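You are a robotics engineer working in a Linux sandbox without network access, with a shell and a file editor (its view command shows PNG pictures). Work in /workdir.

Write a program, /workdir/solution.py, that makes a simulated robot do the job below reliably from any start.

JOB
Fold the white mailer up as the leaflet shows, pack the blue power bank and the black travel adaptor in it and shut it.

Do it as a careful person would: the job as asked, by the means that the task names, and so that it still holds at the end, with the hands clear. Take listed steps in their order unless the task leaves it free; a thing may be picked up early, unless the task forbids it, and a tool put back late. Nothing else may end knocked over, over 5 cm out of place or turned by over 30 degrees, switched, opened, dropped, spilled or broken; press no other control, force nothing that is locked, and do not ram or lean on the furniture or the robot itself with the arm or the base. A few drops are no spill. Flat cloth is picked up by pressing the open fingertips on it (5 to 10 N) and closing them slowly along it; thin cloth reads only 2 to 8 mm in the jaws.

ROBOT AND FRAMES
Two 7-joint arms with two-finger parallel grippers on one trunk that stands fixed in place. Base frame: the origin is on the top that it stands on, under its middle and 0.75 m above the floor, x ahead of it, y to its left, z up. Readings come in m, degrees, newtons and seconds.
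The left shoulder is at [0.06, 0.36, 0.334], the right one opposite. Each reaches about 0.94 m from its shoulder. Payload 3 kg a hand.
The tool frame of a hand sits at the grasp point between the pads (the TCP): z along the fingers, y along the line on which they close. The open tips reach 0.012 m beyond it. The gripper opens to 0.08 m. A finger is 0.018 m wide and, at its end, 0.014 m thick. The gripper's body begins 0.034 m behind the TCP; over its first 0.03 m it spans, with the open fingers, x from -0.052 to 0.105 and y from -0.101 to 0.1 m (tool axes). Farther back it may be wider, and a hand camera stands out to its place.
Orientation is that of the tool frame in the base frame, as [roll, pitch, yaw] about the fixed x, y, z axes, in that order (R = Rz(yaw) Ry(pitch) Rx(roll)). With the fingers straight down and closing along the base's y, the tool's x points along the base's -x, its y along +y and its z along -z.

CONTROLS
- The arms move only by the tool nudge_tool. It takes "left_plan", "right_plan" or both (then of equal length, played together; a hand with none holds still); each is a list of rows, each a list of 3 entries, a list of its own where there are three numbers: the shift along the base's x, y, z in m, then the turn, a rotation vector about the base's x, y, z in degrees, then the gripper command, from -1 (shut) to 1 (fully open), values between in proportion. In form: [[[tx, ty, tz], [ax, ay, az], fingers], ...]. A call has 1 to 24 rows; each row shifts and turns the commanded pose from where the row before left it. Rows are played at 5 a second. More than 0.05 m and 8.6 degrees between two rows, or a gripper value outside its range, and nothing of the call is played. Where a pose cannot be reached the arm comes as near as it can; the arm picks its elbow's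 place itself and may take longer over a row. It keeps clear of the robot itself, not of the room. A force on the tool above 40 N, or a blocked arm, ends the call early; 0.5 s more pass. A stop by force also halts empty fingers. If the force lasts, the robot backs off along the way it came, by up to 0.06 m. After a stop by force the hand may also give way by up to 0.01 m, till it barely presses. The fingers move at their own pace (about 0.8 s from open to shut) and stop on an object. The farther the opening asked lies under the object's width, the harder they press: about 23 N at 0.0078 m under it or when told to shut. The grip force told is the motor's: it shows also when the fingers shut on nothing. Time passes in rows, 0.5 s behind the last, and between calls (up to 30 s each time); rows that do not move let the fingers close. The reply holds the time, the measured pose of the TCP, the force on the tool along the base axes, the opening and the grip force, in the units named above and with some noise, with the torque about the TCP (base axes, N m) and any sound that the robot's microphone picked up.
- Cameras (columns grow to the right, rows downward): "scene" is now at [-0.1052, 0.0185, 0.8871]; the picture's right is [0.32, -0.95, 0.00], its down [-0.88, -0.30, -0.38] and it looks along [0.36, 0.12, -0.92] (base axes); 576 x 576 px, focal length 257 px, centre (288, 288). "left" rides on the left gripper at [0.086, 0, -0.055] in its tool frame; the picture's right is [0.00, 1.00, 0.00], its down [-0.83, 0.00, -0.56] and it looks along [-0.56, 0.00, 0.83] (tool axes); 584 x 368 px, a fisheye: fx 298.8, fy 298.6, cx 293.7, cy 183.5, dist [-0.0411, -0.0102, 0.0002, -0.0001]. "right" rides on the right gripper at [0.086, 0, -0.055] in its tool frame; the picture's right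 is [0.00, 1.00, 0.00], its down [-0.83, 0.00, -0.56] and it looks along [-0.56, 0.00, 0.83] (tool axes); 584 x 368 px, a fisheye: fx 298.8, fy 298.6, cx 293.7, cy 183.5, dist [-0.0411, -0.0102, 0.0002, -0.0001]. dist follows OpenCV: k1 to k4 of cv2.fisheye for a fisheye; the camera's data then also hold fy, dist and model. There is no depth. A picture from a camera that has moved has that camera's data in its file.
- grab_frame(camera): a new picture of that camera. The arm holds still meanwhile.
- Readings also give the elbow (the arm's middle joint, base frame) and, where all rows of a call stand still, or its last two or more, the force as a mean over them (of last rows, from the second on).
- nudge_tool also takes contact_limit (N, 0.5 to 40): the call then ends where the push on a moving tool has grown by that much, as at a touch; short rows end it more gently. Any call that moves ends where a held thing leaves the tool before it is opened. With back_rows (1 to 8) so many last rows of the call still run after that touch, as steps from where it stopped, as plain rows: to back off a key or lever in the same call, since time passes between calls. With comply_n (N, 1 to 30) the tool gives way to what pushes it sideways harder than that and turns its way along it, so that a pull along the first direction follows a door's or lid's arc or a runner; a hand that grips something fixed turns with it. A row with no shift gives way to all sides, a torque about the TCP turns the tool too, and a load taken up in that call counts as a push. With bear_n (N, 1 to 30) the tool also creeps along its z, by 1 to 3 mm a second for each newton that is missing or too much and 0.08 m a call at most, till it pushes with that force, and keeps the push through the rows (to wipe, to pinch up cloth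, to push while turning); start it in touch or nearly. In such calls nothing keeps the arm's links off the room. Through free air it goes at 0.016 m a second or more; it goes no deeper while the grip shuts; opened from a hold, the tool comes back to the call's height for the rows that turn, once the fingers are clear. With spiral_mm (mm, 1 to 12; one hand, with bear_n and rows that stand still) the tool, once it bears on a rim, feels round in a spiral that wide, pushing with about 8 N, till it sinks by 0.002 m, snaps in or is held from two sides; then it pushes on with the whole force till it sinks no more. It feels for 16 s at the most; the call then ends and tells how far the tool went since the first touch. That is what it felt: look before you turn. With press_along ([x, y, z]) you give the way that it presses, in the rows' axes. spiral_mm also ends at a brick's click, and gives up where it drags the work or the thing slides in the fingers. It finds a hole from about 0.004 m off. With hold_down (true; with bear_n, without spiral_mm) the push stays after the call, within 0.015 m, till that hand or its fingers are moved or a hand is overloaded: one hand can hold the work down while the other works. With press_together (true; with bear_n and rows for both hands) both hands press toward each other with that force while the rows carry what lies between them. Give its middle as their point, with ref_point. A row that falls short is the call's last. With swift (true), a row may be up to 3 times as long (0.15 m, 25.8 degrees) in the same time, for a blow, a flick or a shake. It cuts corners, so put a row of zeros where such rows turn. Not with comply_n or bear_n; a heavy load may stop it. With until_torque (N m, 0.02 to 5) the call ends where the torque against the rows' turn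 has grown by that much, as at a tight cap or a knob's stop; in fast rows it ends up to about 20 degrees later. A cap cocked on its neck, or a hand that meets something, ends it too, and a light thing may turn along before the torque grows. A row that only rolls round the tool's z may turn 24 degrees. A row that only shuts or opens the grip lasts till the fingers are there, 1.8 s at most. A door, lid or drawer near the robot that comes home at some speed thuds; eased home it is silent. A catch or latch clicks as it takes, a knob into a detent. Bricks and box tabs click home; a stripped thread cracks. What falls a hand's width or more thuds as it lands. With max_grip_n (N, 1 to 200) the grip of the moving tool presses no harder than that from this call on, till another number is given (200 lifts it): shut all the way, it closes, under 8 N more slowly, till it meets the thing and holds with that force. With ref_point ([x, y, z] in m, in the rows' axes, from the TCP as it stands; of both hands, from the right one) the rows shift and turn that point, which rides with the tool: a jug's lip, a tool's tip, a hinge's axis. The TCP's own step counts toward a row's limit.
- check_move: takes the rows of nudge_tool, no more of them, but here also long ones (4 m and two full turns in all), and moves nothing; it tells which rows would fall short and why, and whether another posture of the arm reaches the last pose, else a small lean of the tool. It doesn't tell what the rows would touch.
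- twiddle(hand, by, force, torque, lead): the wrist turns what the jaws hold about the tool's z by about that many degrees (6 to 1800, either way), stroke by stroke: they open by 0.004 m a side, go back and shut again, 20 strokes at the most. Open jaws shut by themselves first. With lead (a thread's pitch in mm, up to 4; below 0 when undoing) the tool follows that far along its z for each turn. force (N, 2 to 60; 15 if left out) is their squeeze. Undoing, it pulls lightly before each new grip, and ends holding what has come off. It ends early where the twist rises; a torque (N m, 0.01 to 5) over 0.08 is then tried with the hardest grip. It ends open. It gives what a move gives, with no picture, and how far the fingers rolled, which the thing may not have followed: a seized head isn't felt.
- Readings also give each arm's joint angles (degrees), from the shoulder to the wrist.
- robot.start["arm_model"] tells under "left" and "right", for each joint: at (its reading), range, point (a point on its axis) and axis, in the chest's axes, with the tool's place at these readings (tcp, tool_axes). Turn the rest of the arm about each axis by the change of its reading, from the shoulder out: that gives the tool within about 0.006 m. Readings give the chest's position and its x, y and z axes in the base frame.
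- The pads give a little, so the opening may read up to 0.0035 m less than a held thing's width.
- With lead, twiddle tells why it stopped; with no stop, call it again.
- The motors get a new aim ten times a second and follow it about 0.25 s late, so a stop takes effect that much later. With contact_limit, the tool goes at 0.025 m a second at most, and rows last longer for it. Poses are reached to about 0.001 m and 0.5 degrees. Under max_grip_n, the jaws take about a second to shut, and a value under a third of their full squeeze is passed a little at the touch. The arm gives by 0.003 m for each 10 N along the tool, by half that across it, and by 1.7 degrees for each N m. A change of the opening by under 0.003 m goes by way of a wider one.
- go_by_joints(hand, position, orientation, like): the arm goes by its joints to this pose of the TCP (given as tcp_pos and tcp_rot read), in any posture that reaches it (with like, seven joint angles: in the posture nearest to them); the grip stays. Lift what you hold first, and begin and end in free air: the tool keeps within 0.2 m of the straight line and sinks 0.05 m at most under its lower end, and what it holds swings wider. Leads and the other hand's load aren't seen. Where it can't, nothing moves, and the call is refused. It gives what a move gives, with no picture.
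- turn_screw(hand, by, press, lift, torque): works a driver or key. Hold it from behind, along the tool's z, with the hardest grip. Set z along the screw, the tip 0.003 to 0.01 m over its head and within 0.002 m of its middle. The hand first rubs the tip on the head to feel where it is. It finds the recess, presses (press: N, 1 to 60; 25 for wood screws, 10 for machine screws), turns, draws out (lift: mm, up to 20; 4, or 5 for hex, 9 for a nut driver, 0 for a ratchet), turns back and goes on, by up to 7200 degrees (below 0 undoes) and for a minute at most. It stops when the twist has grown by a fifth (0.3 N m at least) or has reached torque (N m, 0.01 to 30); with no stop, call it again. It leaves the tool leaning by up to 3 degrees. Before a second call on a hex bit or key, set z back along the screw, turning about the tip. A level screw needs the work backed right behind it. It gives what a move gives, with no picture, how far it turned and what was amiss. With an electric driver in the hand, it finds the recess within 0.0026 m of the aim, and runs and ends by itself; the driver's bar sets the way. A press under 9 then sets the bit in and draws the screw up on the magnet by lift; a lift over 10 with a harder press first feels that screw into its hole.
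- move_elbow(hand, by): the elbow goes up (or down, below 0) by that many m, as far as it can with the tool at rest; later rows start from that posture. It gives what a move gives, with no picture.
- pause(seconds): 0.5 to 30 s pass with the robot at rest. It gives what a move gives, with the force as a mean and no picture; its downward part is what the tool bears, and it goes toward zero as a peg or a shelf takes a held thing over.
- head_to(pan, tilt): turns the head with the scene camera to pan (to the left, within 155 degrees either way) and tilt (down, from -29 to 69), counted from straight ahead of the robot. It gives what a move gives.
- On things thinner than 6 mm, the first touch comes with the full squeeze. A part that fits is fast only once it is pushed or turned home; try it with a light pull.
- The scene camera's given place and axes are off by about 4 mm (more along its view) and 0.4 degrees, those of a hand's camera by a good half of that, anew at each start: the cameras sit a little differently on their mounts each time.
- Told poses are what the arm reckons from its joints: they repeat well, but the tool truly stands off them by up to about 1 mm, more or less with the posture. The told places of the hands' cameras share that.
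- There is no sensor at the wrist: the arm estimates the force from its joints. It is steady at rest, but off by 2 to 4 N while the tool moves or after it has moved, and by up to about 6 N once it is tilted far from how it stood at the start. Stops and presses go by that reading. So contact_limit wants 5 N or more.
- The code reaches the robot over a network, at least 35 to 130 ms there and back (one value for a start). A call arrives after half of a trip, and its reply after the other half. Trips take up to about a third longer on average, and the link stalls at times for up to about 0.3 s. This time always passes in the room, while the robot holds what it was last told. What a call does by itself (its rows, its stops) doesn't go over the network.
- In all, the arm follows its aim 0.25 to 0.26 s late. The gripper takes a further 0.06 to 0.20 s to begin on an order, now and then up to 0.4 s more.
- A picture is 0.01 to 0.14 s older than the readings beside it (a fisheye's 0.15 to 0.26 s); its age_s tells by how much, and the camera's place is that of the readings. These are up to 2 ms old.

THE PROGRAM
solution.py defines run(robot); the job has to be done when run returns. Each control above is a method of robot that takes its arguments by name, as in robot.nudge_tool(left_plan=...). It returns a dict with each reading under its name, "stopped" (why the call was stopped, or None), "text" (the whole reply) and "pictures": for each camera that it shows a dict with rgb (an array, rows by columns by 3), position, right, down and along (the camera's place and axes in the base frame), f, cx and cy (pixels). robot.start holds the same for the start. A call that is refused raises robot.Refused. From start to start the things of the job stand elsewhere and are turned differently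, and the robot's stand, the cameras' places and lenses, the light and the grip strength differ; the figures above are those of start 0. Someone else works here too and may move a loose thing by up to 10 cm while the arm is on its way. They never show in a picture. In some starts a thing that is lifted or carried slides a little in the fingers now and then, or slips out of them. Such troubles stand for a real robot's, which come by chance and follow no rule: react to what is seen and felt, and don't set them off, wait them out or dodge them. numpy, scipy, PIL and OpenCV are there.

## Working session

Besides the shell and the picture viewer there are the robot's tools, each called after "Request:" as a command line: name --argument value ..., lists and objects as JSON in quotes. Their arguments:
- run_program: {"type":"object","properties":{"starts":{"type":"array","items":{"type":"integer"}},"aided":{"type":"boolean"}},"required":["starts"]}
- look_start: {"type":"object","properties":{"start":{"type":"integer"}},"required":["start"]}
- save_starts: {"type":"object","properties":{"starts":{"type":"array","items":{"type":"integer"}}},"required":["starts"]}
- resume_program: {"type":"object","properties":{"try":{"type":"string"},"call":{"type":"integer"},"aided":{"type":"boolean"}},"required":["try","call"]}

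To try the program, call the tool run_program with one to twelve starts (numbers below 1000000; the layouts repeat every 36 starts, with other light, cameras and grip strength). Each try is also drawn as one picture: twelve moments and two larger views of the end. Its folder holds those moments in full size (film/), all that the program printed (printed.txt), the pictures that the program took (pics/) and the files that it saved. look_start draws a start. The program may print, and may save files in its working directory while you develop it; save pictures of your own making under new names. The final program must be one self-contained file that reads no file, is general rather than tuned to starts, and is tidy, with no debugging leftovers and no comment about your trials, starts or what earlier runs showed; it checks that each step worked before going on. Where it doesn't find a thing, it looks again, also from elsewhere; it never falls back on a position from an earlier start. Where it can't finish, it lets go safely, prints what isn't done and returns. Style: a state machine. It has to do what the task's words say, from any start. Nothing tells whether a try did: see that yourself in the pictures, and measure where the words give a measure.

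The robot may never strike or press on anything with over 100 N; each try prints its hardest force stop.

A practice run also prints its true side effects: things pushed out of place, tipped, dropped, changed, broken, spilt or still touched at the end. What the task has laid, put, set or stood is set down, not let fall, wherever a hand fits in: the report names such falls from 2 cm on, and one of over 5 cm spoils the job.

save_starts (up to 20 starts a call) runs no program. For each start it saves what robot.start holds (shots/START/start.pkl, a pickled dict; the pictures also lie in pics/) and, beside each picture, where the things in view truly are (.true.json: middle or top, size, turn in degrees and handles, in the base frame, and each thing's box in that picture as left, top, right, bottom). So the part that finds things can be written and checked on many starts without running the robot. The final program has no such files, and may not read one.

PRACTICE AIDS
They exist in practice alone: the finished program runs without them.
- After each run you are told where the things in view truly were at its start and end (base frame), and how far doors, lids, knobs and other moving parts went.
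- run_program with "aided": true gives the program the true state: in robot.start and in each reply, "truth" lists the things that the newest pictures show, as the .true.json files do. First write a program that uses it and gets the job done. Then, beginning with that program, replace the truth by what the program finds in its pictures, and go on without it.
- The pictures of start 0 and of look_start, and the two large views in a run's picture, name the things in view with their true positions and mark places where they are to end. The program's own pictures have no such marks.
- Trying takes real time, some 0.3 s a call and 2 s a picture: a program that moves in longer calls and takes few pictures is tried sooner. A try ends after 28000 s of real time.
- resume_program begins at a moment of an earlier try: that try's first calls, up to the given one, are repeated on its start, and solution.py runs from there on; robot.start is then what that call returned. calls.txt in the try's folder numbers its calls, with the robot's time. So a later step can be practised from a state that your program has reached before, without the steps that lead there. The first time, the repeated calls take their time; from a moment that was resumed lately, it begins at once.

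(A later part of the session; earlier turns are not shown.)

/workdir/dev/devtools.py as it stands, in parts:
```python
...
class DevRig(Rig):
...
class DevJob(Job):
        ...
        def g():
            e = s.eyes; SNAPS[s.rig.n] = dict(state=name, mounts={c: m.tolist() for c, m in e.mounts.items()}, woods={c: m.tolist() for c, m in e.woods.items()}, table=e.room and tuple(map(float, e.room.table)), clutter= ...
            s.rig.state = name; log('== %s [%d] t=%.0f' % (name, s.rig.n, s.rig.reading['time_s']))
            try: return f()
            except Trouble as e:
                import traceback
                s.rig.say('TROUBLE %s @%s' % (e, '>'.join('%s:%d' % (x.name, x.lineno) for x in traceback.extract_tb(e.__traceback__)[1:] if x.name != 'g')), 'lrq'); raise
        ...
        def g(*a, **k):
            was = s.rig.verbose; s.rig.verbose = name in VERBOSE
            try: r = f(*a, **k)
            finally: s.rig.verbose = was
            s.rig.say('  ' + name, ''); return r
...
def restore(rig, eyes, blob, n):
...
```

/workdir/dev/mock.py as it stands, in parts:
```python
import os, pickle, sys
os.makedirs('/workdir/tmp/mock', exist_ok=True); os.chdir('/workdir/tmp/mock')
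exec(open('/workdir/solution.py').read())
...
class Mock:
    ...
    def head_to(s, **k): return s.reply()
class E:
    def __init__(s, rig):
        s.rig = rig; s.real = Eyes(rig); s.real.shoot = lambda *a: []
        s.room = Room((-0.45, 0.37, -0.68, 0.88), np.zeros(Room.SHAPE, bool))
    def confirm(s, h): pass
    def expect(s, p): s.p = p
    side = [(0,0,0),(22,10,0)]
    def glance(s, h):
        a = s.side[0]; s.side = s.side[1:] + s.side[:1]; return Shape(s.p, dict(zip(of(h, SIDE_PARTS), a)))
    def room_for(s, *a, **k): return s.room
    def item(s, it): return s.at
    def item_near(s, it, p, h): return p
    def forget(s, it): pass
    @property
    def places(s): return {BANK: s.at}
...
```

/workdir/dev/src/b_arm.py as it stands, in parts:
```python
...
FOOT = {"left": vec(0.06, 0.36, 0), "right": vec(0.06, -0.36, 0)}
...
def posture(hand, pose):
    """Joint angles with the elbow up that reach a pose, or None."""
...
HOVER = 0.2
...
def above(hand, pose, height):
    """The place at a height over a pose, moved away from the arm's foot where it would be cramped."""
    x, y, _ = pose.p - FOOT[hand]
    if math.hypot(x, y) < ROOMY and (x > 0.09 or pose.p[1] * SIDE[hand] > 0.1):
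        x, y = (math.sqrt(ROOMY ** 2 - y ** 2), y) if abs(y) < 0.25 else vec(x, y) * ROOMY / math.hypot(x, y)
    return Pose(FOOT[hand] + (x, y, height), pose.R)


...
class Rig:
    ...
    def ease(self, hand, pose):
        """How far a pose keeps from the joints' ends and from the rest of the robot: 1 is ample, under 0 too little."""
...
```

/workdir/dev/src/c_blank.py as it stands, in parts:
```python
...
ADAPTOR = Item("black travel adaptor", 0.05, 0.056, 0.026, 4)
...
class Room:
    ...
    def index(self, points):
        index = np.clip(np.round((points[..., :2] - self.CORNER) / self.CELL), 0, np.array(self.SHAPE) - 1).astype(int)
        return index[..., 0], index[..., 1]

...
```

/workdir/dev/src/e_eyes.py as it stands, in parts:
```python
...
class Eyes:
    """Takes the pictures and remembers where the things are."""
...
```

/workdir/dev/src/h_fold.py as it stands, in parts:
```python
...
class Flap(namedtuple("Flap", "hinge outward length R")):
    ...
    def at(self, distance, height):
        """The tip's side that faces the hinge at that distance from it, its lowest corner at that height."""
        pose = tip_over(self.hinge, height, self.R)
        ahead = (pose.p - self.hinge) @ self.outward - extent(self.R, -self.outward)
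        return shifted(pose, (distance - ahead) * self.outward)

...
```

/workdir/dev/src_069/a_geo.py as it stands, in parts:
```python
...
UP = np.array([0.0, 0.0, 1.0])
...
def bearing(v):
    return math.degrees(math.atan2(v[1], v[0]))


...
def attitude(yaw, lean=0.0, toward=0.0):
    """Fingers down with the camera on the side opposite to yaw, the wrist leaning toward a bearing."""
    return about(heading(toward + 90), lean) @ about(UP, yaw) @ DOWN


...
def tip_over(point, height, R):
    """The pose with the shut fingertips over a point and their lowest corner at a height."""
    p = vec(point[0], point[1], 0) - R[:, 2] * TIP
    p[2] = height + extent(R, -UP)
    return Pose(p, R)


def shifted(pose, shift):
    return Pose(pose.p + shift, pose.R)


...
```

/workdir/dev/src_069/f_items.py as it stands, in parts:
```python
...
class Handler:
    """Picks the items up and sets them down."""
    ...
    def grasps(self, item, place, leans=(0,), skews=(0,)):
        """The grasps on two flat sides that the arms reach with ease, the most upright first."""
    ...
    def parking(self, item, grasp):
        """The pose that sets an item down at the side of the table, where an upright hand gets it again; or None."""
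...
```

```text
start 46: the program ran to its end; ended at 1560 s after 903 calls; force stops 3, the hardest at 40 N; side effects: none; picture: runs/072_start46/film.png
truly, at the start (base frame, m): white mailer middle [0.265, 0.287, 0.002], turned 101.0 degrees; blue power bank middle [0.188, -0.15, 0.011], turned -120.0 degrees; white mailer inside top [0.261, 0.286, 0.003], turned 101.0 degrees; black travel adaptor middle [0.178, 0.56, 0.013], turned 124.0 degrees; folded teal t-shirt middle [-0.004, 0.798, 0.031], turned 91.0 degrees; folded teal t-shirt middle [-0.013, 0.793, 0.01], turned 89.0 degrees; white mailer left front ear middle [0.383, 0.19, 0.002], turned to -0.0 degrees (shut 90.0, open 0.0); white mailer left inner wall middle [0.306, 0.082, 0.002], turned to 0.0 degrees (shut 90.0, open 0.0); white mailer left wall top middle [0.298, 0.12, 0.002], turned to 0.0 degrees (shut 90.0, open 0.0); white mailer left outer wall middle [0.291, 0.16, 0.002], turned to 0.0 degrees (shut 90.0, open 0.0); white mailer front wall middle [0.361, 0.306, 0.002], turned to 0.0 degrees (shut 90.0, open 0.0); white mailer right inner wall middle [0.225, 0.492, 0.002], turned to 0.0 degrees (shut 90.0, open 0.0); white mailer left back ear middle [0.193, 0.153, 0.002], turned to 0.0 degrees (shut 90.0, open 0.0)
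truly, at the end (base frame, m): white mailer middle [0.269, -0.001, 0.002], turned -90.0 degrees; white mailer right wall top middle [0.269, -0.092, 0.075], turned to 80.4 degrees (shut 90.0, open 0.0); white mailer left wall top middle [0.269, 0.089, 0.075], turned to 80.0 degrees (shut 90.0, open 0.0); white mailer right back ear middle [0.304, -0.092, 0.038], turned to 89.5 degrees (shut 90.0, open 0.0); white mailer left back ear middle [0.304, 0.089, 0.038], turned to 89.5 degrees (shut 90.0, open 0.0); white mailer right outer wall middle [0.269, -0.095, 0.038], turned to 89.7 degrees (shut 90.0, open 0.0); white mailer left outer wall middle [0.269, 0.092, 0.038], turned to 89.7 degrees (shut 90.0, open 0.0); white mailer right lid wing middle [0.275, -0.084, 0.045], turned to 89.2 degrees (shut 90.0, open 0.0); white mailer right inner wall middle [0.269, -0.088, 0.04], turned to 98.9 degrees (shut 90.0, open 0.0); white mailer left inner wall middle [0.269, 0.085, 0.04], turned to 99.4 degrees (shut 90.0, open 0.0); white mailer lid middle [0.274, -0.001, 0.072], turned to 94.6 degrees (shut 90.0, open 0.0); white mailer back wall middle [0.332, -0.001, 0.038], turned to 87.6 degrees (shut 90.0, open 0.0)
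truly, parts that move: white mailer left front ear turns from 90 (shut) to 0 (open) degrees: -0 at the start, -13.7 to 147 on the way, 89.6 at the end; white mailer left inner wall turns from 90 (shut) to 0 (open) degrees: 0 at the start, -0.6 to 109.5 on the way, 99.4 at the end; white mailer left wall top turns from 90 (shut) to 0 (open) degrees: 0 at the start, -0.5 to 98.7 on the way, 80 at the end; white mailer left outer wall turns from 90 (shut) to 0 (open) degrees: 0 at the start, -0.1 to 90.3 on the way, 89.7 at the end; white mailer front wall turns from 90 (shut) to 0 (open) degrees: 0 at the start, -0.2 to 139.9 on the way, 89.6 at the end; white mailer right inner wall turns from 90 (shut) to 0 (open) degrees: 0 at the start, -0.1 to 110.4 on the way, 98.9 at the end; white mailer left back ear turns from 90 (shut) to 0 (open) degrees: 0 at the start, -1.8 to 152.6 on the way, 89.5 at the end; white mailer right front ear turns from 90 (shut) to 0 (open) degrees: -0 at the start, -10 to 147.1 on the way, 89.6 at the end
Done.

start 45: the program ran to its end; ended at 1114 s after 657 calls; force stops 6, the hardest at 40 N; side effects: none; picture: runs/072_start45/film.png
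truly, at the start (base frame, m): white mailer middle [0.077, 0.155, 0.002], turned -91.0 degrees; blue power bank middle [0.261, 0.552, 0.011], turned 72.0 degrees; white mailer inside top [0.081, 0.155, 0.003], turned -91.0 degrees; black travel adaptor middle [0.256, -0.165, 0.013], turned 87.0 degrees; yellow long-sleeved t-shirt middle [0.565, 0.044, 0.024], its own corners (two of the hem, then the upper outer ends) [[0.627, 0.084, 0.009], [0.631, 0.044, 0.006], [0.601, -0.035, 0.008], [0.488, 0.052, 0.006]], the middle of its top edge [0.589, -0.038, 0.006], 18% lying open; laundry tray middle [0.56, 0.19, 0.02], turned -90.0 degrees; white mailer tuck flap middle [0.365, 0.149, 0.002], turned to -0.0 degrees (shut 90.0, open 0.0); red t-shirt middle [0.552, 0.34, 0.023], its own corners (two of the hem, then the upper outer ends) [[0.636, 0.308, 0.007], [0.553, 0.295, 0.026], [0.521, 0.388, 0.006], [0.629, 0.224, 0.006]], the middle of its top edge [0.461, 0.346, 0.008], 25% lying open; white mailer right lid wing middle [0.27, 0.041, 0.002], turned to 0.0 degrees (shut 90.0, open 0.0); white mailer lid middle [0.272, 0.151, 0.002], turned to -0.0 degrees (shut 90.0, open 0.0); mailer leaflet middle [0.591, 0.748, 0.133], turned -91.0 degrees; white mailer left lid wing middle [0.274, 0.26, 0.002], turned to 0.0 degrees (shut 90.0, open 0.0); white mailer right back ear middle [0.171, 0.035, 0.002], turned to 0.0 degrees (shut 90.0, open 0.0); white mailer back wall middle [0.176, 0.153, 0.002], turned to -0.0 degrees (shut 90.0, open 0.0); white mailer left back ear middle [0.177, 0.271, 0.002], turned to 0.0 degrees (shut 90.0, open 0.0)
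truly, at the end (base frame, m): white mailer middle [0.27, -0.002, 0.002], turned -90.0 degrees; folded teal t-shirt middle [0.305, -0.398, 0.031], turned -89.0 degrees; red t-shirt middle [0.552, 0.34, 0.023], its own corners (two of the hem, then the upper outer ends) [[0.636, 0.308, 0.007], [0.553, 0.295, 0.026], [0.521, 0.388, 0.006], [0.629, 0.224, 0.006]], the middle of its top edge [0.461, 0.346, 0.008], 25% lying open; folded teal t-shirt middle [0.313, -0.393, 0.01], turned -91.0 degrees; laundry tray middle [0.56, 0.19, 0.02], turned -90.0 degrees; white mailer right wall top middle [0.269, -0.093, 0.075], turned to 80.9 degrees (shut 90.0, open 0.0); white mailer left wall top middle [0.27, 0.088, 0.075], turned to 80.9 degrees (shut 90.0, open 0.0); white mailer left back ear middle [0.304, 0.088, 0.037], turned to 89.6 degrees (shut 90.0, open 0.0); white mailer right outer wall middle [0.269, -0.096, 0.038], turned to 89.7 degrees (shut 90.0, open 0.0); white mailer left outer wall middle [0.27, 0.091, 0.038], turned to 89.7 degrees (shut 90.0, open 0.0); white mailer right lid wing middle [0.272, -0.085, 0.045], turned to 89.2 degrees (shut 90.0, open 0.0); white mailer right inner wall middle [0.269, -0.089, 0.04], turned to 98.4 degrees (shut 90.0, open 0.0); white mailer left inner wall middle [0.27, 0.084, 0.04], turned to 98.5 degrees (shut 90.0, open 0.0); yellow long-sleeved t-shirt middle [0.565, 0.044, 0.024], its own corners (two of the hem, then the upper outer ends) [[0.627, 0.084, 0.009], [0.631, 0.044, 0.006], [0.601, -0.035, 0.008], [0.488, 0.052, 0.006]], the middle of its top edge [0.589, -0.038, 0.006], 18% lying open; white mailer back wall middle [0.331, -0.003, 0.038], turned to 89.5 degrees (shut 90.0, open 0.0); white mailer lid middle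 [0.272, -0.002, 0.072], turned to 92.7 degrees (shut 90.0, open 0.0)
truly, parts that move: white mailer tuck flap turns from 90 (shut) to 0 (open) degrees: -0 at the start, -0 to 115.8 on the way, 86.8 at the end; white mailer right lid wing turns from 90 (shut) to 0 (open) degrees: 0 at the start, 0 to 152.6 on the way, 89.2 at the end; white mailer lid turns from 90 (shut) to 0 (open) degrees: -0 at the start, -135.7 to 92.7 on the way, 92.7 at the end; white mailer left lid wing turns from 90 (shut) to 0 (open) degrees: 0 at the start, 0 to 153.5 on the way, 89.2 at the end; white mailer right back ear turns from 90 (shut) to 0 (open) degrees: 0 at the start, -1.8 to 152.8 on the way, 89.6 at the end; white mailer back wall turns from 90 (shut) to 0 (open) degrees: -0 at the start, -0 to 135.3 on the way, 89.5 at the end; white mailer left back ear turns from 90 (shut) to 0 (open) degrees: 0 at the start, -1.8 to 153.7 on the way, 89.6 at the end; white mailer left inner wall turns from 90 (shut) to 0 (open) degrees: 0 at the start, -0.1 to 110.4 on the way, 98.5 at the end
Done.

start 57: the program ran to its end; ended at 1484 s after 861 calls; force stops 1, the hardest at 40 N; side effects: none; picture: runs/072_start57/film.png
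truly, at the start (base frame, m): white mailer middle [0.139, 0.166, 0.002], turned 121.0 degrees; blue power bank middle [0.155, -0.131, 0.011], turned -120.0 degrees; white mailer inside top [0.136, 0.164, 0.003], turned 121.0 degrees; black travel adaptor middle [0.148, 0.607, 0.013], turned -19.0 degrees; folded teal t-shirt middle [-0.055, 0.848, 0.031], turned 91.0 degrees; folded teal t-shirt middle [-0.063, 0.843, 0.01], turned 89.0 degrees; white mailer left front ear middle [0.283, 0.114, 0.002], turned to -0.0 degrees (shut 90.0, open 0.0); white mailer left inner wall middle [0.247, -0.014, 0.002], turned to 0.0 degrees (shut 90.0, open 0.0); white mailer left wall top middle [0.226, 0.02, 0.002], turned to 0.0 degrees (shut 90.0, open 0.0); white mailer left outer wall middle [0.206, 0.054, 0.002], turned to 0.0 degrees (shut 90.0, open 0.0); white mailer front wall middle [0.223, 0.216, 0.002], turned to 0.0 degrees (shut 90.0, open 0.0)
truly, at the end (base frame, m): white mailer middle [0.268, -0.002, 0.002], turned -91.0 degrees; white mailer right wall top middle [0.267, -0.092, 0.075], turned to 83.2 degrees (shut 90.0, open 0.0); white mailer left wall top middle [0.268, 0.088, 0.075], turned to 80.2 degrees (shut 90.0, open 0.0); white mailer left back ear middle [0.302, 0.088, 0.037], turned to 89.6 degrees (shut 90.0, open 0.0); white mailer right outer wall middle [0.267, -0.095, 0.038], turned to 89.7 degrees (shut 90.0, open 0.0); white mailer left outer wall middle [0.268, 0.092, 0.038], turned to 89.7 degrees (shut 90.0, open 0.0); white mailer right lid wing middle [0.269, -0.084, 0.045], turned to 89.2 degrees (shut 90.0, open 0.0); white mailer right inner wall middle [0.267, -0.088, 0.039], turned to 96.2 degrees (shut 90.0, open 0.0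); white mailer left inner wall middle [0.268, 0.085, 0.04], turned to 99.2 degrees (shut 90.0, open 0.0); white mailer back wall middle [0.329, -0.002, 0.038], turned to 90.0 degrees (shut 90.0, open 0.0); white mailer lid middle [0.269, -0.002, 0.072], turned to 92.3 degrees (shut 90.0, open 0.0)
truly, parts that move: white mailer left front ear turns from 90 (shut) to 0 (open) degrees: -0 at the start, -12.8 to 147.6 on the way, 89.6 at the end; white mailer left inner wall turns from 90 (shut) to 0 (open) degrees: 0 at the start, -0.8 to 102.6 on the way, 99.2 at the end; white mailer left wall top turns from 90 (shut) to 0 (open) degrees: 0 at the start, -0.7 to 99.2 on the way, 80.2 at the end; white mailer left outer wall turns from 90 (shut) to 0 (open) degrees: 0 at the start, -0.1 to 90.3 on the way, 89.7 at the end; white mailer front wall turns from 90 (shut) to 0 (open) degrees: 0 at the start, 0 to 140 on the way, 90.3 at the end; white mailer right front ear turns from 90 (shut) to 0 (open) degrees: -0 at the start, -10.3 to 146.6 on the way, 89.6 at the end; white mailer right outer wall turns from 90 (shut) to 0 (open) degrees: 0 at the start, -0.6 to 90.3 on the way, 89.7 at the end; white mailer left back ear turns from 90 (shut) to 0 (open) degrees: 0 at the start, -0.6 to 152.6 on the way, 89.6 at the end
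Done.
```

```bash
cd /workdir; for d in runs/072_*; do echo "## $d $(grep '^==' $d/log.txt | awk '{print $2}' | uniq -c | awk '{printf "%s:%s ", $2, $1}')"; grep -h "TROUBLE\|PERR\|FORCED\|REFUSED\|Traceback" $d/log.txt | cut -c1-150 | uniq -c -f3 | head -6; done
```

```text
## runs/072_start36 survey:1 clear:2 lay_out:12 tuck:2 wings:3 back:2 front:4 left_ears:2 right_ears:3 right_side:2 left_side:2 pack:3 lid:3 
      1 [465] SHAPE2 0.93 err 0.4,0.1,-0.3 lfe+5 rfe-6 ro-30 PERR t=839 | box 297,75,-88 B=89 F=88 L=-80 T=58 lbe=88 lfe=87 lw=87 rbe=88 rfe=85 ro=50 rt=10 rw
      1 [524] SHAPE2 0.92 err 0.9,-0.9,0.2 L+5 lfe-6 lbe-7 lo-30 PERR t=934 | box 334,-77,-83 B=90 F=90 L=-80 T=58 lbe=87 lfe=85 lo=53 lt=9 lw=87 rbe=90 rfe=9
## runs/072_start38 survey:1 clear:2 lay_out:14 tuck:2 wings:3 back:2 front:5 left_ears:2 right_ears:3 right_side:3 left_side:2 pack:14 
      1 [520] SHAPE2 0.91 err 0.3,0.6,-0.1 ro-30 PERR t=926 | box 298,74,-87 B=89 F=88 L=-80 T=59 lbe=88 lfe=87 lw=86 rbe=88 rfe=85 ro=51 rt=10 rw=86
      1 FORCED FAILURE right
      1 [628] SHAPE2 0.93 err 0.6,0.2,0.1 T+5 lfe-5 lbe-7 lo-31 PERR t=1090 | box 334,-78,-83 B=90 F=90 L=-80 T=59 lbe=87 lfe=85 lo=53 lt=8 lw=86 rbe=90 rfe=9
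     13 [685] TROUBLE the black travel adaptor is out of reach @pack:2253>pack:1480>put_aside:1473>draw_out:1403 t=1184 | l [314,149,290] F[3,0,-1] g80 q[40,-
## runs/072_start40 survey:1 clear:2 lay_out:13 tuck:2 wings:3 back:2 front:6 left_ears:2 right_ears:3 right_side:2 left_side:3 pack:4 lid:3 
      1 [534] SHAPE2 0.94 err 0.4,-0.1,-0.2 ro-30 PERR t=987 | box 297,74,-88 B=90 F=89 L=-80 T=59 lbe=86 lfe=85 lw=84 rbe=88 rfe=85 ro=51 rt=10 rw=88
      1 [597] SHAPE2 0.91 err 0.6,-0.4,-0.0 lfe-7 lbe-7 lo-30 PERR t=1089 | box 335,-77,-83 B=89 F=90 L=-80 T=59 lbe=86 lfe=85 lo=52 lt=10 lw=84 rbe=90 rfe=90
      1 FORCED FAILURE left
## runs/072_start41 survey:1 clear:2 lay_out:9 tuck:2 wings:3 back:2 front:3 left_ears:2 right_ears:3 right_side:2 left_side:2 pack:6 lid:3 
      1 [410] SHAPE2 0.92 err 0.4,0.5,-0.1 lfe+5 rfe-6 ro-30 PERR t=747 | box 299,75,-87 B=88 F=87 L=-80 T=59 lbe=88 lfe=87 lw=86 rbe=88 rfe=85 ro=50 rt=10 rw
      1 [471] SHAPE2 0.91 err -0.1,-0.6,0.3 T+5 lfe-7 lbe-6 lo-34 PERR t=849 | box 335,-78,-83 B=89 F=90 L=-80 T=59 lbe=87 lfe=85 lo=60 lt=5 lw=86 rbe=90 rfe=
      1 [567] TROUBLE the fingers did not get the black travel adaptor @pack:2253>pack:1493>take:1455>pick:1430 t=1007 | l [302,661,201] F[0,-1,-2] g80 q[-48,
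      1 [579] TROUBLE the black travel adaptor is not where it was @pack:2253>pack:1493>take:1455>pick:1420>item_near:1236 t=1024 | l [302,662,98] F[0,0,0] g8
## runs/072_start43 survey:1 clear:2 lay_out:13 tuck:2 wings:3 back:2 front:5 left_ears:2 right_ears:3 right_side:3 left_side:2 pack:4 lid:3 
      1 [507] SHAPE2 0.93 err -0.2,0.5,-0.3 lfe+5 ro-30 PERR t=940 | box 295,73,-88 B=89 F=88 L=-81 T=59 lbe=87 lfe=86 lw=87 rbe=88 rfe=85 ro=52 rt=9 rw=87
      1 FORCED FAILURE right
      1 [624] SHAPE2 0.92 err 0.2,-0.0,0.1 lfe-7 lbe-9 lo-32 PERR t=1124 | box 335,-77,-83 B=88 F=90 L=-81 T=59 lbe=86 lfe=85 lo=56 lt=9 lw=86 rbe=90 rfe=90 r
## runs/072_start45 survey:1 clear:1 lay_out:1 clear:2 lay_out:6 tuck:2 wings:3 back:2 front:4 left_ears:2 right_ears:3 right_side:2 left_side:2 pack:4 lid:3 
      1 [418] SHAPE2 0.93 err 1.2,-1.9,0.2 ro-29 PERR t=736 | box 299,73,-87 B=89 F=87 L=-80 T=59 lbe=87 lfe=84 lw=87 rbe=88 rfe=85 ro=51 rt=10 rw=86
      1 [479] SHAPE2 0.96 err 1.0,-1.1,0.2 lbe-6 lo-30 PERR t=835 | box 335,-77,-83 B=89 F=90 L=-80 T=59 lbe=86 lfe=85 lo=52 lt=10 lw=86 rbe=90 rfe=90 ri=99 r
## runs/072_start46 survey:1 clear:2 lay_out:20 tuck:2 wings:3 back:2 front:4 left_ears:2 right_ears:3 right_side:4 left_side:3 pack:4 lid:3 
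      1 [539] SHAPE2 0.93 err 1.3,0.3,-0.1 rfe-5 ro-29 PERR t=992 | box 301,73,-86 B=90 F=89 L=-82 T=58 lbe=88 lfe=88 lw=87 rbe=88 rfe=85 ro=51 rt=10 rw=86
      1 [688] SHAPE2 0.94 err 1.6,-0.4,0.3 lbe-9 lo-34 PERR t=1207 | box 335,-78,-83 B=85 F=90 L=-83 T=58 lbe=85 lfe=85 lo=61 lt=7 lw=86 rbe=90 rfe=90 ri=100 
      1 FORCED FAILURE left
## runs/072_start48 survey:1 clear:2 lay_out:11 tuck:2 wings:3 back:2 front:3 left_ears:3 right_ears:3 right_side:3 left_side:2 pack:4 lid:3 
      1 [444] SHAPE2 0.89 err -0.6,0.6,0.1 rfe-6 rbe-6 ro-29 PERR t=784 | box 297,76,-89 B=89 F=87 L=-80 T=59 lbe=91 lfe=87 lw=87 rbe=88 rfe=85 ro=51 rt=9 rw=
      1 [576] SHAPE2 0.92 err 1.6,0.5,0.7 L+5 T+7 lbe-8 lo-30 PERR t=979 | box 336,-77,-83 B=90 F=90 L=-80 T=59 lbe=88 lfe=85 lo=53 lt=9 lw=87 rbe=90 rfe=90 r
## runs/072_start52 survey:1 clear:2 lay_out:16 tuck:2 wings:3 back:2 front:3 left_ears:2 right_ears:3 right_side:2 left_side:2 pack:3 lid:3 
      1 [479] SHAPE2 0.88 err 0.9,-0.7,-0.0 rfe-7 ro-30 PERR t=901 | box 302,74,-86 B=88 F=88 L=-80 T=58 lbe=88 lfe=88 lw=85 rbe=88 rfe=85 ro=51 rt=9 rw=88
      1 [556] SHAPE2 0.92 err 0.7,-0.4,0.6 lbe-5 lo-35 PERR t=1027 | box 335,-77,-83 B=88 F=90 L=-80 T=58 lbe=87 lfe=85 lo=62 lt=2 lw=85 rbe=90 rfe=90 ri=99 r
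## runs/072_start55 survey:1 clear:2 lay_out:7 tuck:2 wings:3 back:2 front:6 left_ears:2 right_ears:3 right_side:2 left_side:2 pack:14 
      1 [480] SHAPE2 0.95 err -0.5,-1.0,-0.1 ro-30 PERR t=838 | box 301,73,-85 B=89 F=88 L=-80 T=59 lbe=87 lfe=88 lw=87 rbe=88 rfe=85 ro=51 rt=10 rw=85
      1 [541] SHAPE2 0.88 err 0.2,-0.4,0.3 L+5 T+5 lbe-8 lo-30 PERR t=932 | box 335,-77,-83 B=90 F=90 L=-80 T=59 lbe=87 lfe=85 lo=53 lt=8 lw=87 rbe=90 rfe=90 
     13 [605] TROUBLE the black travel adaptor is out of reach @pack:2253>pack:1480>put_aside:1473>draw_out:1403 t=1035 | l [314,148,290] F[1,-1,2] g80 q[40,-
## runs/072_start57 survey:1 clear:2 lay_out:14 tuck:2 wings:3 back:2 front:8 left_ears:2 right_ears:3 right_side:2 left_side:2 pack:4 lid:3 
      1 [673] SHAPE2 0.86 err 1.1,-0.2,0.3 T+7 lbe-8 lo-31 PERR t=1182 | box 334,-77,-83 B=90 F=90 L=-79 T=59 lbe=87 lfe=85 lo=53 lt=8 lw=86 rbe=90 rfe=90 ri=
## runs/072_start60 survey:1 clear:2 lay_out:9 tuck:2 wings:3 back:2 front:4 left_ears:3 right_ears:3 right_side:2 left_side:2 pack:5 lid:3 
      1 [458] SHAPE2 0.94 err 0.0,-0.8,-0.0 ro-29 PERR t=806 | box 299,74,-87 B=90 F=89 L=-79 T=59 lbe=90 lfe=90 lw=86 rbe=88 rfe=85 ro=50 rt=10 rw=87
      1 [588] TROUBLE the blue power bank slipped out of the fingers @pack:2253>pack:1480>put_aside:1469>take:1457><lambda>:1469>carry:1444>check_grip:1411 t=
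```

```bash
cd /workdir; for k in 55 38 41 60; do echo "## $k"; grep -h "table\|item \|packed" runs/072_start$k/log.txt | cut -c1-200 | uniq | head -22; done
```

```text
## 55
  table [-0.485  0.355 -0.515  1.035]
  item blue  0.247,-0.124,82 err -2.9,-2.9,-1.0 
  item black 0.004,0.641,108 err 1.0,-0.5,0.5 
  item blue  0.250,-0.122,82 err -0.4,-0.5,-0.5 
  item blue  0.180,0.719,161 err 0.4,0.4,-1.0 
  packed {} true {} 
  item blue  0.181,0.720,162 err 0.7,0.8,-0.5 
  packed {'blue ': -0.025} true {'blue ': -0.026} 
## 38
  table [-0.435  0.405 -0.525  1.025]
  item blue  0.192,-0.149,166 err 0.4,0.9,0.5 
  item black 0.246,0.608,2 err 1.2,-0.1,1.5 
  item blue  0.193,-0.148,167 err 1.0,1.6,1.0 
  item blue  0.280,0.801,153 err -0.6,-0.1,0.0 
  packed {} true {} 
  item blue  0.282,0.802,153 err 0.9,1.1,0.0 
  packed {'blue ': -0.026} true {'blue ': -0.026} 
## 41
  table [-0.435  0.405 -0.665  0.885]
  item blue  0.206,-0.252,133 err 0.3,0.0,-1.0 
  item black 0.334,0.416,124 err -0.2,-0.1,1.5 
  item blue  0.206,-0.252,134 err -0.5,-0.5,-0.5 
  item blue  0.301,0.660,142 err -0.8,-1.5,-0.5 
  packed {} true {} 
  item blue  0.302,0.662,142 err 0.4,-0.3,-0.5 
  packed {'blue ': -0.026} true {'blue ': -0.026} 
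  item black 0.333,0.416,122 err -0.8,-0.5,0.5 
  item black 0.300,0.660,141 err -0.9,-0.6,0.0 
  packed {'blue ': -0.026} true {'blue ': -0.026} 
  item black 0.302,0.662,142 err 0.9,0.8,0.5 
  packed {'blue ': -0.027} true {'blue ': -0.026} 
  item black None None 
  packed {'blue ': -0.026} true {'blue ': -0.026} 
  item black 0.311,0.757,129 err -2.2,0.1,-11.0 
  item black 0.314,0.757,141 err 0.6,-0.2,1.0 
  packed {'blue ': -0.025, 'black': 0.032} true {'blue ': -0.026, 'black': 0.031} 
## 60
  table [-0.105  0.735 -0.585  0.965]
  item blue  0.120,0.568,74 err 0.4,-0.2,0.5 
  item black 0.088,-0.171,144 err -1.5,1.6,-4.0 
  item black 0.089,-0.173,57 err 0.3,-0.4,-1.0 
  item black 0.532,-0.446,40 err 0.1,0.4,-1.0 
  packed {} true {} 
  item blue  0.180,0.602,73 err 1.2,0.1,0.0 
  packed {} true {} 
  item blue  0.179,0.602,72 err -0.4,0.2,-0.5 
  packed {} true {} 
  item blue  None None 
  item blue  0.187,0.672,126 err 0.3,0.5,0.0 
  item blue  0.187,0.670,126 err -0.4,-0.8,0.5 
  packed {'blue ': -0.028} true {'blue ': -0.028} 
  item black 0.531,-0.445,130 err -0.8,1.3,-0.5 
  packed {'blue ': -0.027, 'black': 0.02} true {'blue ': -0.028, 'black': 0.03} 
```

```bash
cd /workdir; cat > tmp/r1.py <<'E'
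import os,sys
os.makedirs('/workdir/tmp/mock', exist_ok=True); os.chdir('/workdir/tmp/mock')
m=open('/workdir/dev/mock.py').read(); exec(m[:m.index("class E:")])
import base64,zlib
for k in (38,55):
    S=pickle.load(open('/workdir/runs/072_start%d/snaps.pkl'%k,'rb')); n=max(S)
    rig=DevRig(Mock()); e=Eyes(rig); restore(rig,e,base64.b64encode(zlib.compress(pickle.dumps(S[n]))),n); H=Handler(rig,e)
    pl=e.places[ADAPTOR]; print(k,pl,e.places,rig.walls,np.linalg.norm(pl.at()-FOOT['left']))
    G=list(H.grasps(ADAPTOR,pl,(0,14,28,40),(0,-15,15))); print(len(G),[(g.hand,round(bearing(-g.R[:,0])),round(math.degrees(math.acos(-g.R[2,2])))) for g in G])
    print([H.parking(ADAPTOR,g) is not None for g in G])
    for turn in range(0,360,90):
        for lean in (0,14,28):
            R=attitude(pl.yaw+turn,lean,pl.yaw+turn); P=tip_over(pl.at(),0.004,R)
            print(turn,lean,[round(rig.ease('left',p),2) for p in (P,shifted(P,0.06*UP),above('left',P,HOVER))], None if posture('left',P) is None else np.round(posture('left',P)))
    cv2.imwrite('/workdir/tmp/clut%d.png'%k, cv2.resize((np.clip(e.room_for(ADAPTOR).free,0,0.2)*1200).astype(np.uint8),None,fx=3,fy=3))
E
python3 tmp/r1.py; grep -A8 "SHAPE2.*PERR" runs/072_start38/log.txt | cut -c1-220 | head -14;  grep -B8 "SHAPE2.*PERR" runs/072_start38/log.txt | cut -c1-220 | head -9
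```

```text
38 Place(x=-0.24452854074993008, y=-0.497691238038315, yaw=143.5) {Item(name='black travel adaptor', width=0.05, length=0.056, height=0.026, ways=4): Place(x=-0.24452854074993008, y=-0.497691238038315, yaw=143.5)} (array([-1.  , -0.55]), array([0.715, 1.025])) 0.9101493789147908
0 []
[]
0 0 [-1.0, -1.0, -1.0] None
0 14 [-1.0, -1.0, -1.0] None
0 28 [-1.0, -1.0, -1.0] None
90 0 [-1.0, -1.0, -1.0] None
90 14 [-1.0, -1.0, -1.0] None
90 28 [-1.0, -1.0, -1.0] None
180 0 [-1.0, -1.0, -1.0] None
180 14 [-1.0, -1.0, -1.0] None
180 28 [-1.0, -1.0, -1.0] None
270 0 [-1.0, -1.0, -1.0] None
270 14 [-1.0, -1.0, -1.0] None
270 28 [-1.0, -1.0, -1.0] None
55 Place(x=-0.33866905177709317, y=-0.4929365427035269, yaw=158.0) {Item(name='black travel adaptor', width=0.05, length=0.056, height=0.026, ways=4): Place(x=-0.33866905177709317, y=-0.4929365427035269, yaw=158.0)} (array([-1.  , -0.55]), array([0.715, 1.035])) 0.9415082361423568
0 []
[]
0 0 [-1.0, -1.0, -1.0] None
0 14 [-1.0, -1.0, -1.0] None
0 28 [-1.0, -1.0, -1.0] None
90 0 [-1.0, -1.0, -1.0] None
90 14 [-1.0, -1.0, -1.0] None
90 28 [-1.0, -1.0, -1.0] None
180 0 [-1.0, -1.0, -1.0] None
180 14 [-1.0, -1.0, -1.0] None
180 28 [-1.0, -1.0, -1.0] None
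270 0 [-1.0, -1.0, -1.0] None
270 14 [-1.0, -1.0, -1.0] None
270 28 [-1.0, -1.0, -1.0] None
[520] SHAPE2 0.91 err 0.3,0.6,-0.1 ro-30 PERR t=926 | box 298,74,-87 B=89 F=88 L=-80 T=59 lbe=88 lfe=87 lw=86 rbe=88 rfe=85 ro=51 rt=10 rw=86
[529]   roll_side t=946 | box 298,74,-87 B=89 F=88 lbe=88 lfe=86 lw=86 rbe=90 rfe=90 ri=8 ro=90 rt=98 rw=86
FORCED FAILURE right
   [532] nudge_tool stopped in row 3 (right hand): the held thing left the tool; the commanded pose is now the measured one 
== right_side [538] t=966
[545] SHAPE3 0.83 err -0.0,0.5,-0.1  t=973 | box 298,75,-88 B=68 F=79 L=-80 T=59 lbe=87 lfe=85 lw=86 rbe=88 rfe=85 ri=30 ro=50 rt=58 rw=86
[550]       . t=980 | l [298,168,94] F[3,-1,1] g44 | box 298,75,-88 B=68 F=79 L=-80 lbe=87 lfe=85 lw=86 rbe=88 rfe=85 ri=30
[551]       . t=982 | l [298,168,86] F[0,1,10] g43 | box 298,75,-88 B=68 F=79 L=-80 lbe=88 lfe=85 lw=86 rbe=88 rfe=85 ri=30
[552]       . t=983 | l [297,168,84] F[-1,0,10] g36 | box 300,74,-87 B=72 F=79 L=-80 lbe=86 lfe=85 lw=86 rbe=88 rfe=85 ri=30
--
[628] SHAPE2 0.93 err 0.6,0.2,0.1 T+5 lfe-5 lbe-7 lo-31 PERR t=1090 | box 334,-78,-83 B=90 F=90 L=-80 T=59 lbe=87 lfe=85 lo=53 lt=8 lw=86 rbe=90 rfe=90 ri=99 ro=90 rt=80 rw=86
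[637]   roll_side t=1109 | box 335,-78,-83 B=89 F=90 lbe=90 lfe=90 li=8 lo=90 lt=98 lw=86 rbe=90 ri=99 ro=90 rt=80
[638]       . t=1111 | l [330,-6,46] F[1,0,-1] g48 | r [282,-153,68] F[-1,0,9] g3 | box 335,-78,-83 B=89 F=90 lbe=90 lfe=90 li=37 lo=90 lt=99 lw=86 rbe=90 ri=99 ro=90 rt=80
[639]       . t=1112 | l [330,-3,46] F[0,-3,1] g40 | r [282,-153,68] F[-1,-1,7] g3 | box 335,-78,-83 B=89 F=90 lbe=90 lfe=90 li=44 lo=90 lt=99 lw=86 rbe=90 ri=99 ro=90 rt=80
[508]       . t=904 | l [294,166,73] F[1,0,12] g0 | r [309,-190,13] F[-1,0,2] g0 | box 298,71,-87 B=89 F=89 L=-80 lbe=85 lfe=84 lw=86 rbe=88 rfe=85
   [509] nudge_tool stopped in row 9 (right hand): the force on the tool changed by as much as was asked; the commanded pose now l 
[511]       . t=910 | l [295,166,72] F[3,1,17] g0 | r [308,-182,13] F[1,-6,1] g0 | box 297,72,-88 B=89 F=88 L=-80 lbe=85 lfe=84 lw=86 rbe=88 rfe=85
[512]       . t=911 | l [295,166,72] F[3,1,17] g0 | r [307,-180,25] F[-1,-6,0] g0 | box 297,72,-88 B=89 F=88 L=-80 lbe=86 lfe=85 lw=86 rbe=88 rfe=85 ri=4 rt=4
[513]       . t=914 | l [295,166,72] F[2,0,16] g0 | r [309,-179,18] F[0,-8,3] g0 | box 297,73,-88 B=89 F=88 L=-80 lbe=88 lfe=86 lw=86 rbe=88 rfe=85 ri=4 rt=4
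[514]       . t=920 | l [295,166,72] F[2,0,17] g0 | r [305,-77,142] F[-2,-2,2] g0 | box 298,74,-88 B=90 F=88 lbe=88 lfe=87 lw=86 rbe=88 rfe=85 ri=13 ro=51 rt=26 rw=86
[516]       . t=924 | l [295,166,72] F[1,1,16] g0 | r [308,-178,193] F[0,2,0] g0 | box 298,74,-87 B=90 F=88 L=-80 lbe=88 lfe=87 lw=86 rbe=88 rfe=85 rt=10 rw=86
[516]   lift_side t=924 | box 298,74,-87 B=90 F=88 L=-80 lbe=88 lfe=87 lw=86 rbe=88 rfe=85 rt=10 rw=86
[520] SHAPE2 0.91 err 0.3,0.6,-0.1 ro-30 PERR t=926 | box 298,74,-87 B=89 F=88 L=-80 T=59 lbe=88 lfe=87 lw=86 rbe=88 rfe=85 ro=51 rt=10 rw=86
```

```bash
cd /workdir; ls; wc -l dev/src/*.py; cat dev/src/e_eyes.py
```

```text
__pycache__
dev
pics
runs
shots
solution.py
start0
tmp
    77 dev/src/a_geo.py
   333 dev/src/b_arm.py
   186 dev/src/c_blank.py
    91 dev/src/d1_view.py
   176 dev/src/d2_model.py
   134 dev/src/d3_find.py
   132 dev/src/d4_shape.py
   193 dev/src/e_eyes.py
   176 dev/src/f_items.py
    82 dev/src/g_slide.py
   526 dev/src/h_fold.py
   160 dev/src/i_job.py
  2266 total


# ---------------------------------------------------------------------------- looking

CAMERAS = ("scene",) + HANDS
FOLDED_OUTLINE = np.array([(-0.095, -0.065), (0.095, -0.065), (0.095, 0.19), (-0.095, 0.19)])
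# Places and turns of the left hand, mirrored for the right, from which the cameras take in the whole table.
LOOKOUTS = ((0.42, 0.36, 0.3, 0), (0.42, 0.45, 0.33, 110), (0.36, 0.2, 0.33, -90), (0.42, 0.2, 0.33, -150),
            (0.4, 0.4, 0.38, 60), (0.36, 0.55, 0.3, 30))
MAILER_LOOKOUTS = ((0.31, 0.15, 0.29, -90), (0.38, 0.2, 0.34, -120), (0.3, 0.16, 0.36, -60))


def lookout(hand, x, y, z, yaw):
    return above(hand, Pose(vec(x, y * SIDE[hand], 0), attitude(yaw * SIDE[hand])), z)


class Eyes:
    """Takes the pictures and remembers where the things are."""

    def __init__(self, rig):
        self.rig = rig
        self.mounts = {camera: np.zeros(6) for camera in CAMERAS}
        self.woods = {camera: np.zeros(3) for camera in CAMERAS}
        self.room = None
        self.shape = None
        self.places = {}
        self.views = []
        self.looked = None
        self.fast = []

    def view(self, camera, picture):
        arms = {hand: (self.rig.joints(hand), self.rig.pose(hand), self.rig.gap(hand)) for hand in HANDS}
        return View(camera, picture, arms, self.mounts[camera], self.woods[camera])

    def shoot(self, *cameras):
        self.rig.dwell(0.5)
        return [self.view(camera, self.rig.call("grab_frame", camera=camera)["pictures"][camera]) for camera in cameras]

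    def look_from(self, x, y, z, yaw, middle=0.0, cameras=CAMERAS):
        self.rig.opening.update(left=OPEN, right=OPEN)
        self.rig.move({hand: self.rig.aim[hand] for hand in HANDS})
        self.rig.spread({hand: lookout(hand, x, y + middle * SIDE[hand], z, yaw) for hand in HANDS})
        return self.shoot(*cameras)

    def survey(self):
        """Maps the table and finds the three things."""
        rig = self.rig
        views = [self.view(camera, picture) for camera, picture in rig.robot.start["pictures"].items()
                 if rig.reading is rig.robot.start]
        rig.call("head_to", pan=0, tilt=69)
        views += self.look_from(*LOOKOUTS[1]) + self.look_from(*LOOKOUTS[2])
        self.read_room(views)
        rig.walls = self.room.walls()

    def read_room(self, views):
        for camera in CAMERAS:
            self.woods[camera][:] = wood_colour([view for view in views if view.camera == camera])
        colours, seen = top_view(views)
        table = find_table(colours, seen)
        self.room = Room(table, np.zeros(Room.SHAPE, bool))
        if not self.read_blank(views[-3:]):
            self.blank()
        self.read_mounts(views)
        feet = np.vstack([FOOT_BALLS, POST[:1]])
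        robot = (np.linalg.norm(Room.cells()[..., None, :] - feet[:, :2], axis=-1) < feet[:, 3] + 0.02).any(-1)
        for _ in range(2):
            self.room.clutter[:] = False
            self.room.update([self.shape.place.spread(OUTLINE)] + [footprint(*pair) for pair in self.places.items()])
            self.room = Room(table, find_clutter(colours, seen, self.room, robot | (self.room.free < 0.03)))
            for item in ITEMS:
                self.read_item(item, views)

    def room_for(self, mover, only_tall=False):
        """The map with all that is in the way of an item or, for None, of the mailer."""
        outlines = [footprint(item, place) for item, place in self.places.items() if item != mover]
        if mover and self.shape.angles["front"] > 45:
            outlines.append(self.shape.place.spread(FOLDED_OUTLINE))
        elif mover and not only_tall:
            outlines.append(self.shape.place.spread(OUTLINE))
        self.room.update(outlines)
        return self.room

    # ------------------------------------------------------------------------ the items

    def forget(self, item):
        self.places.pop(item, None)

    def read_item(self, item, views):
        place = find_item(item, views, self.room)
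        if place:
            self.places[item] = place

    def item(self, item):
        """Where an item lies; it is searched for if that is not known."""
        for where in LOOKOUTS:
            if item not in self.places:
                self.read_item(item, self.look_from(*where))
        if item not in self.places:
            raise Trouble("the %s is not to be seen" % item.name)
        return self.places[item]

    def item_near(self, item, place, hand):
        """Where a hand's camera sees an item, turned as little as may be against the place given."""
        self.forget(item)
        self.read_item(item, self.shoot(hand))
        if item not in self.places:
            raise Trouble("the %s is not where it was" % item.name)
        seen = self.places[item]
        return seen._replace(yaw=place.yaw + wrap(item.ways * (seen.yaw - place.yaw)) / item.ways)

    def packed(self):
        """The items that the last look shows inside the mailer, with their X in it."""
        return {item: X for item, X in find_packed(self.views, self.shape.place).items() if item not in self.places}

    # ------------------------------------------------------------------------ the mailer

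    def expect(self, place):
        self.shape = self.shape._replace(place=place)

    def read_blank(self, views):
        place, share = find_blank(views, self.room)
        if share > 0.6:
            self.shape = Shape(place, FLAT)
        return share > 0.6

    def blank(self):
        """The flat blank's place, wherever it lies; items that show elsewhere than they lay are noted, too."""
        self.rig.rest(*HANDS)
        views = self.shoot("scene")
        if not self.read_blank(views) and not any(self.read_blank(self.look_from(*where)) for where in LOOKOUTS[2:]):
            raise Trouble("the mailer is not to be seen")
        for item, known in self.places.items():
            seen = find_item(item, views, self.room)
            if seen and np.linalg.norm(seen.at() - known.at()) > 0.02:
                self.places[item] = seen
        return self.shape.place

    def read_mounts(self, views):
        refine(views, as_state(self.shape), (6, 4, 3, 2, 2), cameras=CAMERAS)

    def calibrate(self):
        """Finds how the cameras sit on their mounts, from pictures of the flat blank from all sides."""
        views = self.look_from(*MAILER_LOOKOUTS[0])
        for hand in HANDS:
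            self.rig.rest(OTHER[hand])
            for where in ((0.25, 0.03, 0.27, -180), (0.2, 0.03, 0.27, -10)):
                self.rig.travel(hand, lookout(hand, *where))
                views += self.shoot(hand)
        self.read_mounts(views)

    def read_shape(self, views, sought):
        state, share = find_shape(views, as_state(self.shape), [name for name in sought if name not in self.fast])
        if share > 0.6:
            self.shape = as_shape(state)
        return share > 0.6

    def look(self):
        """The mailer's place and the angles of its creases."""
        if self.looked is not self.rig.reading:
            middle = float(np.clip(self.shape.place.y, -0.1, 0.1))
            for where in MAILER_LOOKOUTS:
                self.views = self.look_from(*where, middle)
                if self.read_shape(self.views, NAMES[1:]):
                    break
            else:
                raise Trouble("the mailer is not to be made out")
            self.looked = self.rig.reading
        return self.shape

    def look_at_lid(self):
        """The lid's slope, with one more picture from low behind the mailer, where a gap shows best."""
        box = self.look().place
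        self.rig.rest("right")
        pose = tip_over(box.at(-0.02, 0.1), 0.11, attitude(box.yaw - 90, 38, box.yaw + 90))
        self.rig.hover("left", pose, OPEN)
        self.rig.must({"left": pose})
        slope = find_lid(self.shoot("left")[0], box)
        self.rig.leave("left")
        return slope

    def glance(self, hand):
        """The mailer's shape while the other hand holds its front and back walls up and this one works on its side."""
        self.shape = self.shape._replace(angles={**self.shape.angles, "front": 87, "back": 87})
        if not self.read_shape(self.shoot("scene", hand), of(hand, SIDE_PARTS)):
            raise Trouble("the mailer is not to be made out")
        return self.shape

    def confirm(self, hand):
        if not self.still_there(self.shoot(hand)):
            raise Trouble("the mailer lies elsewhere now")

    def still_there(self, views):
        return still_there(views, as_state(self.shape))
```

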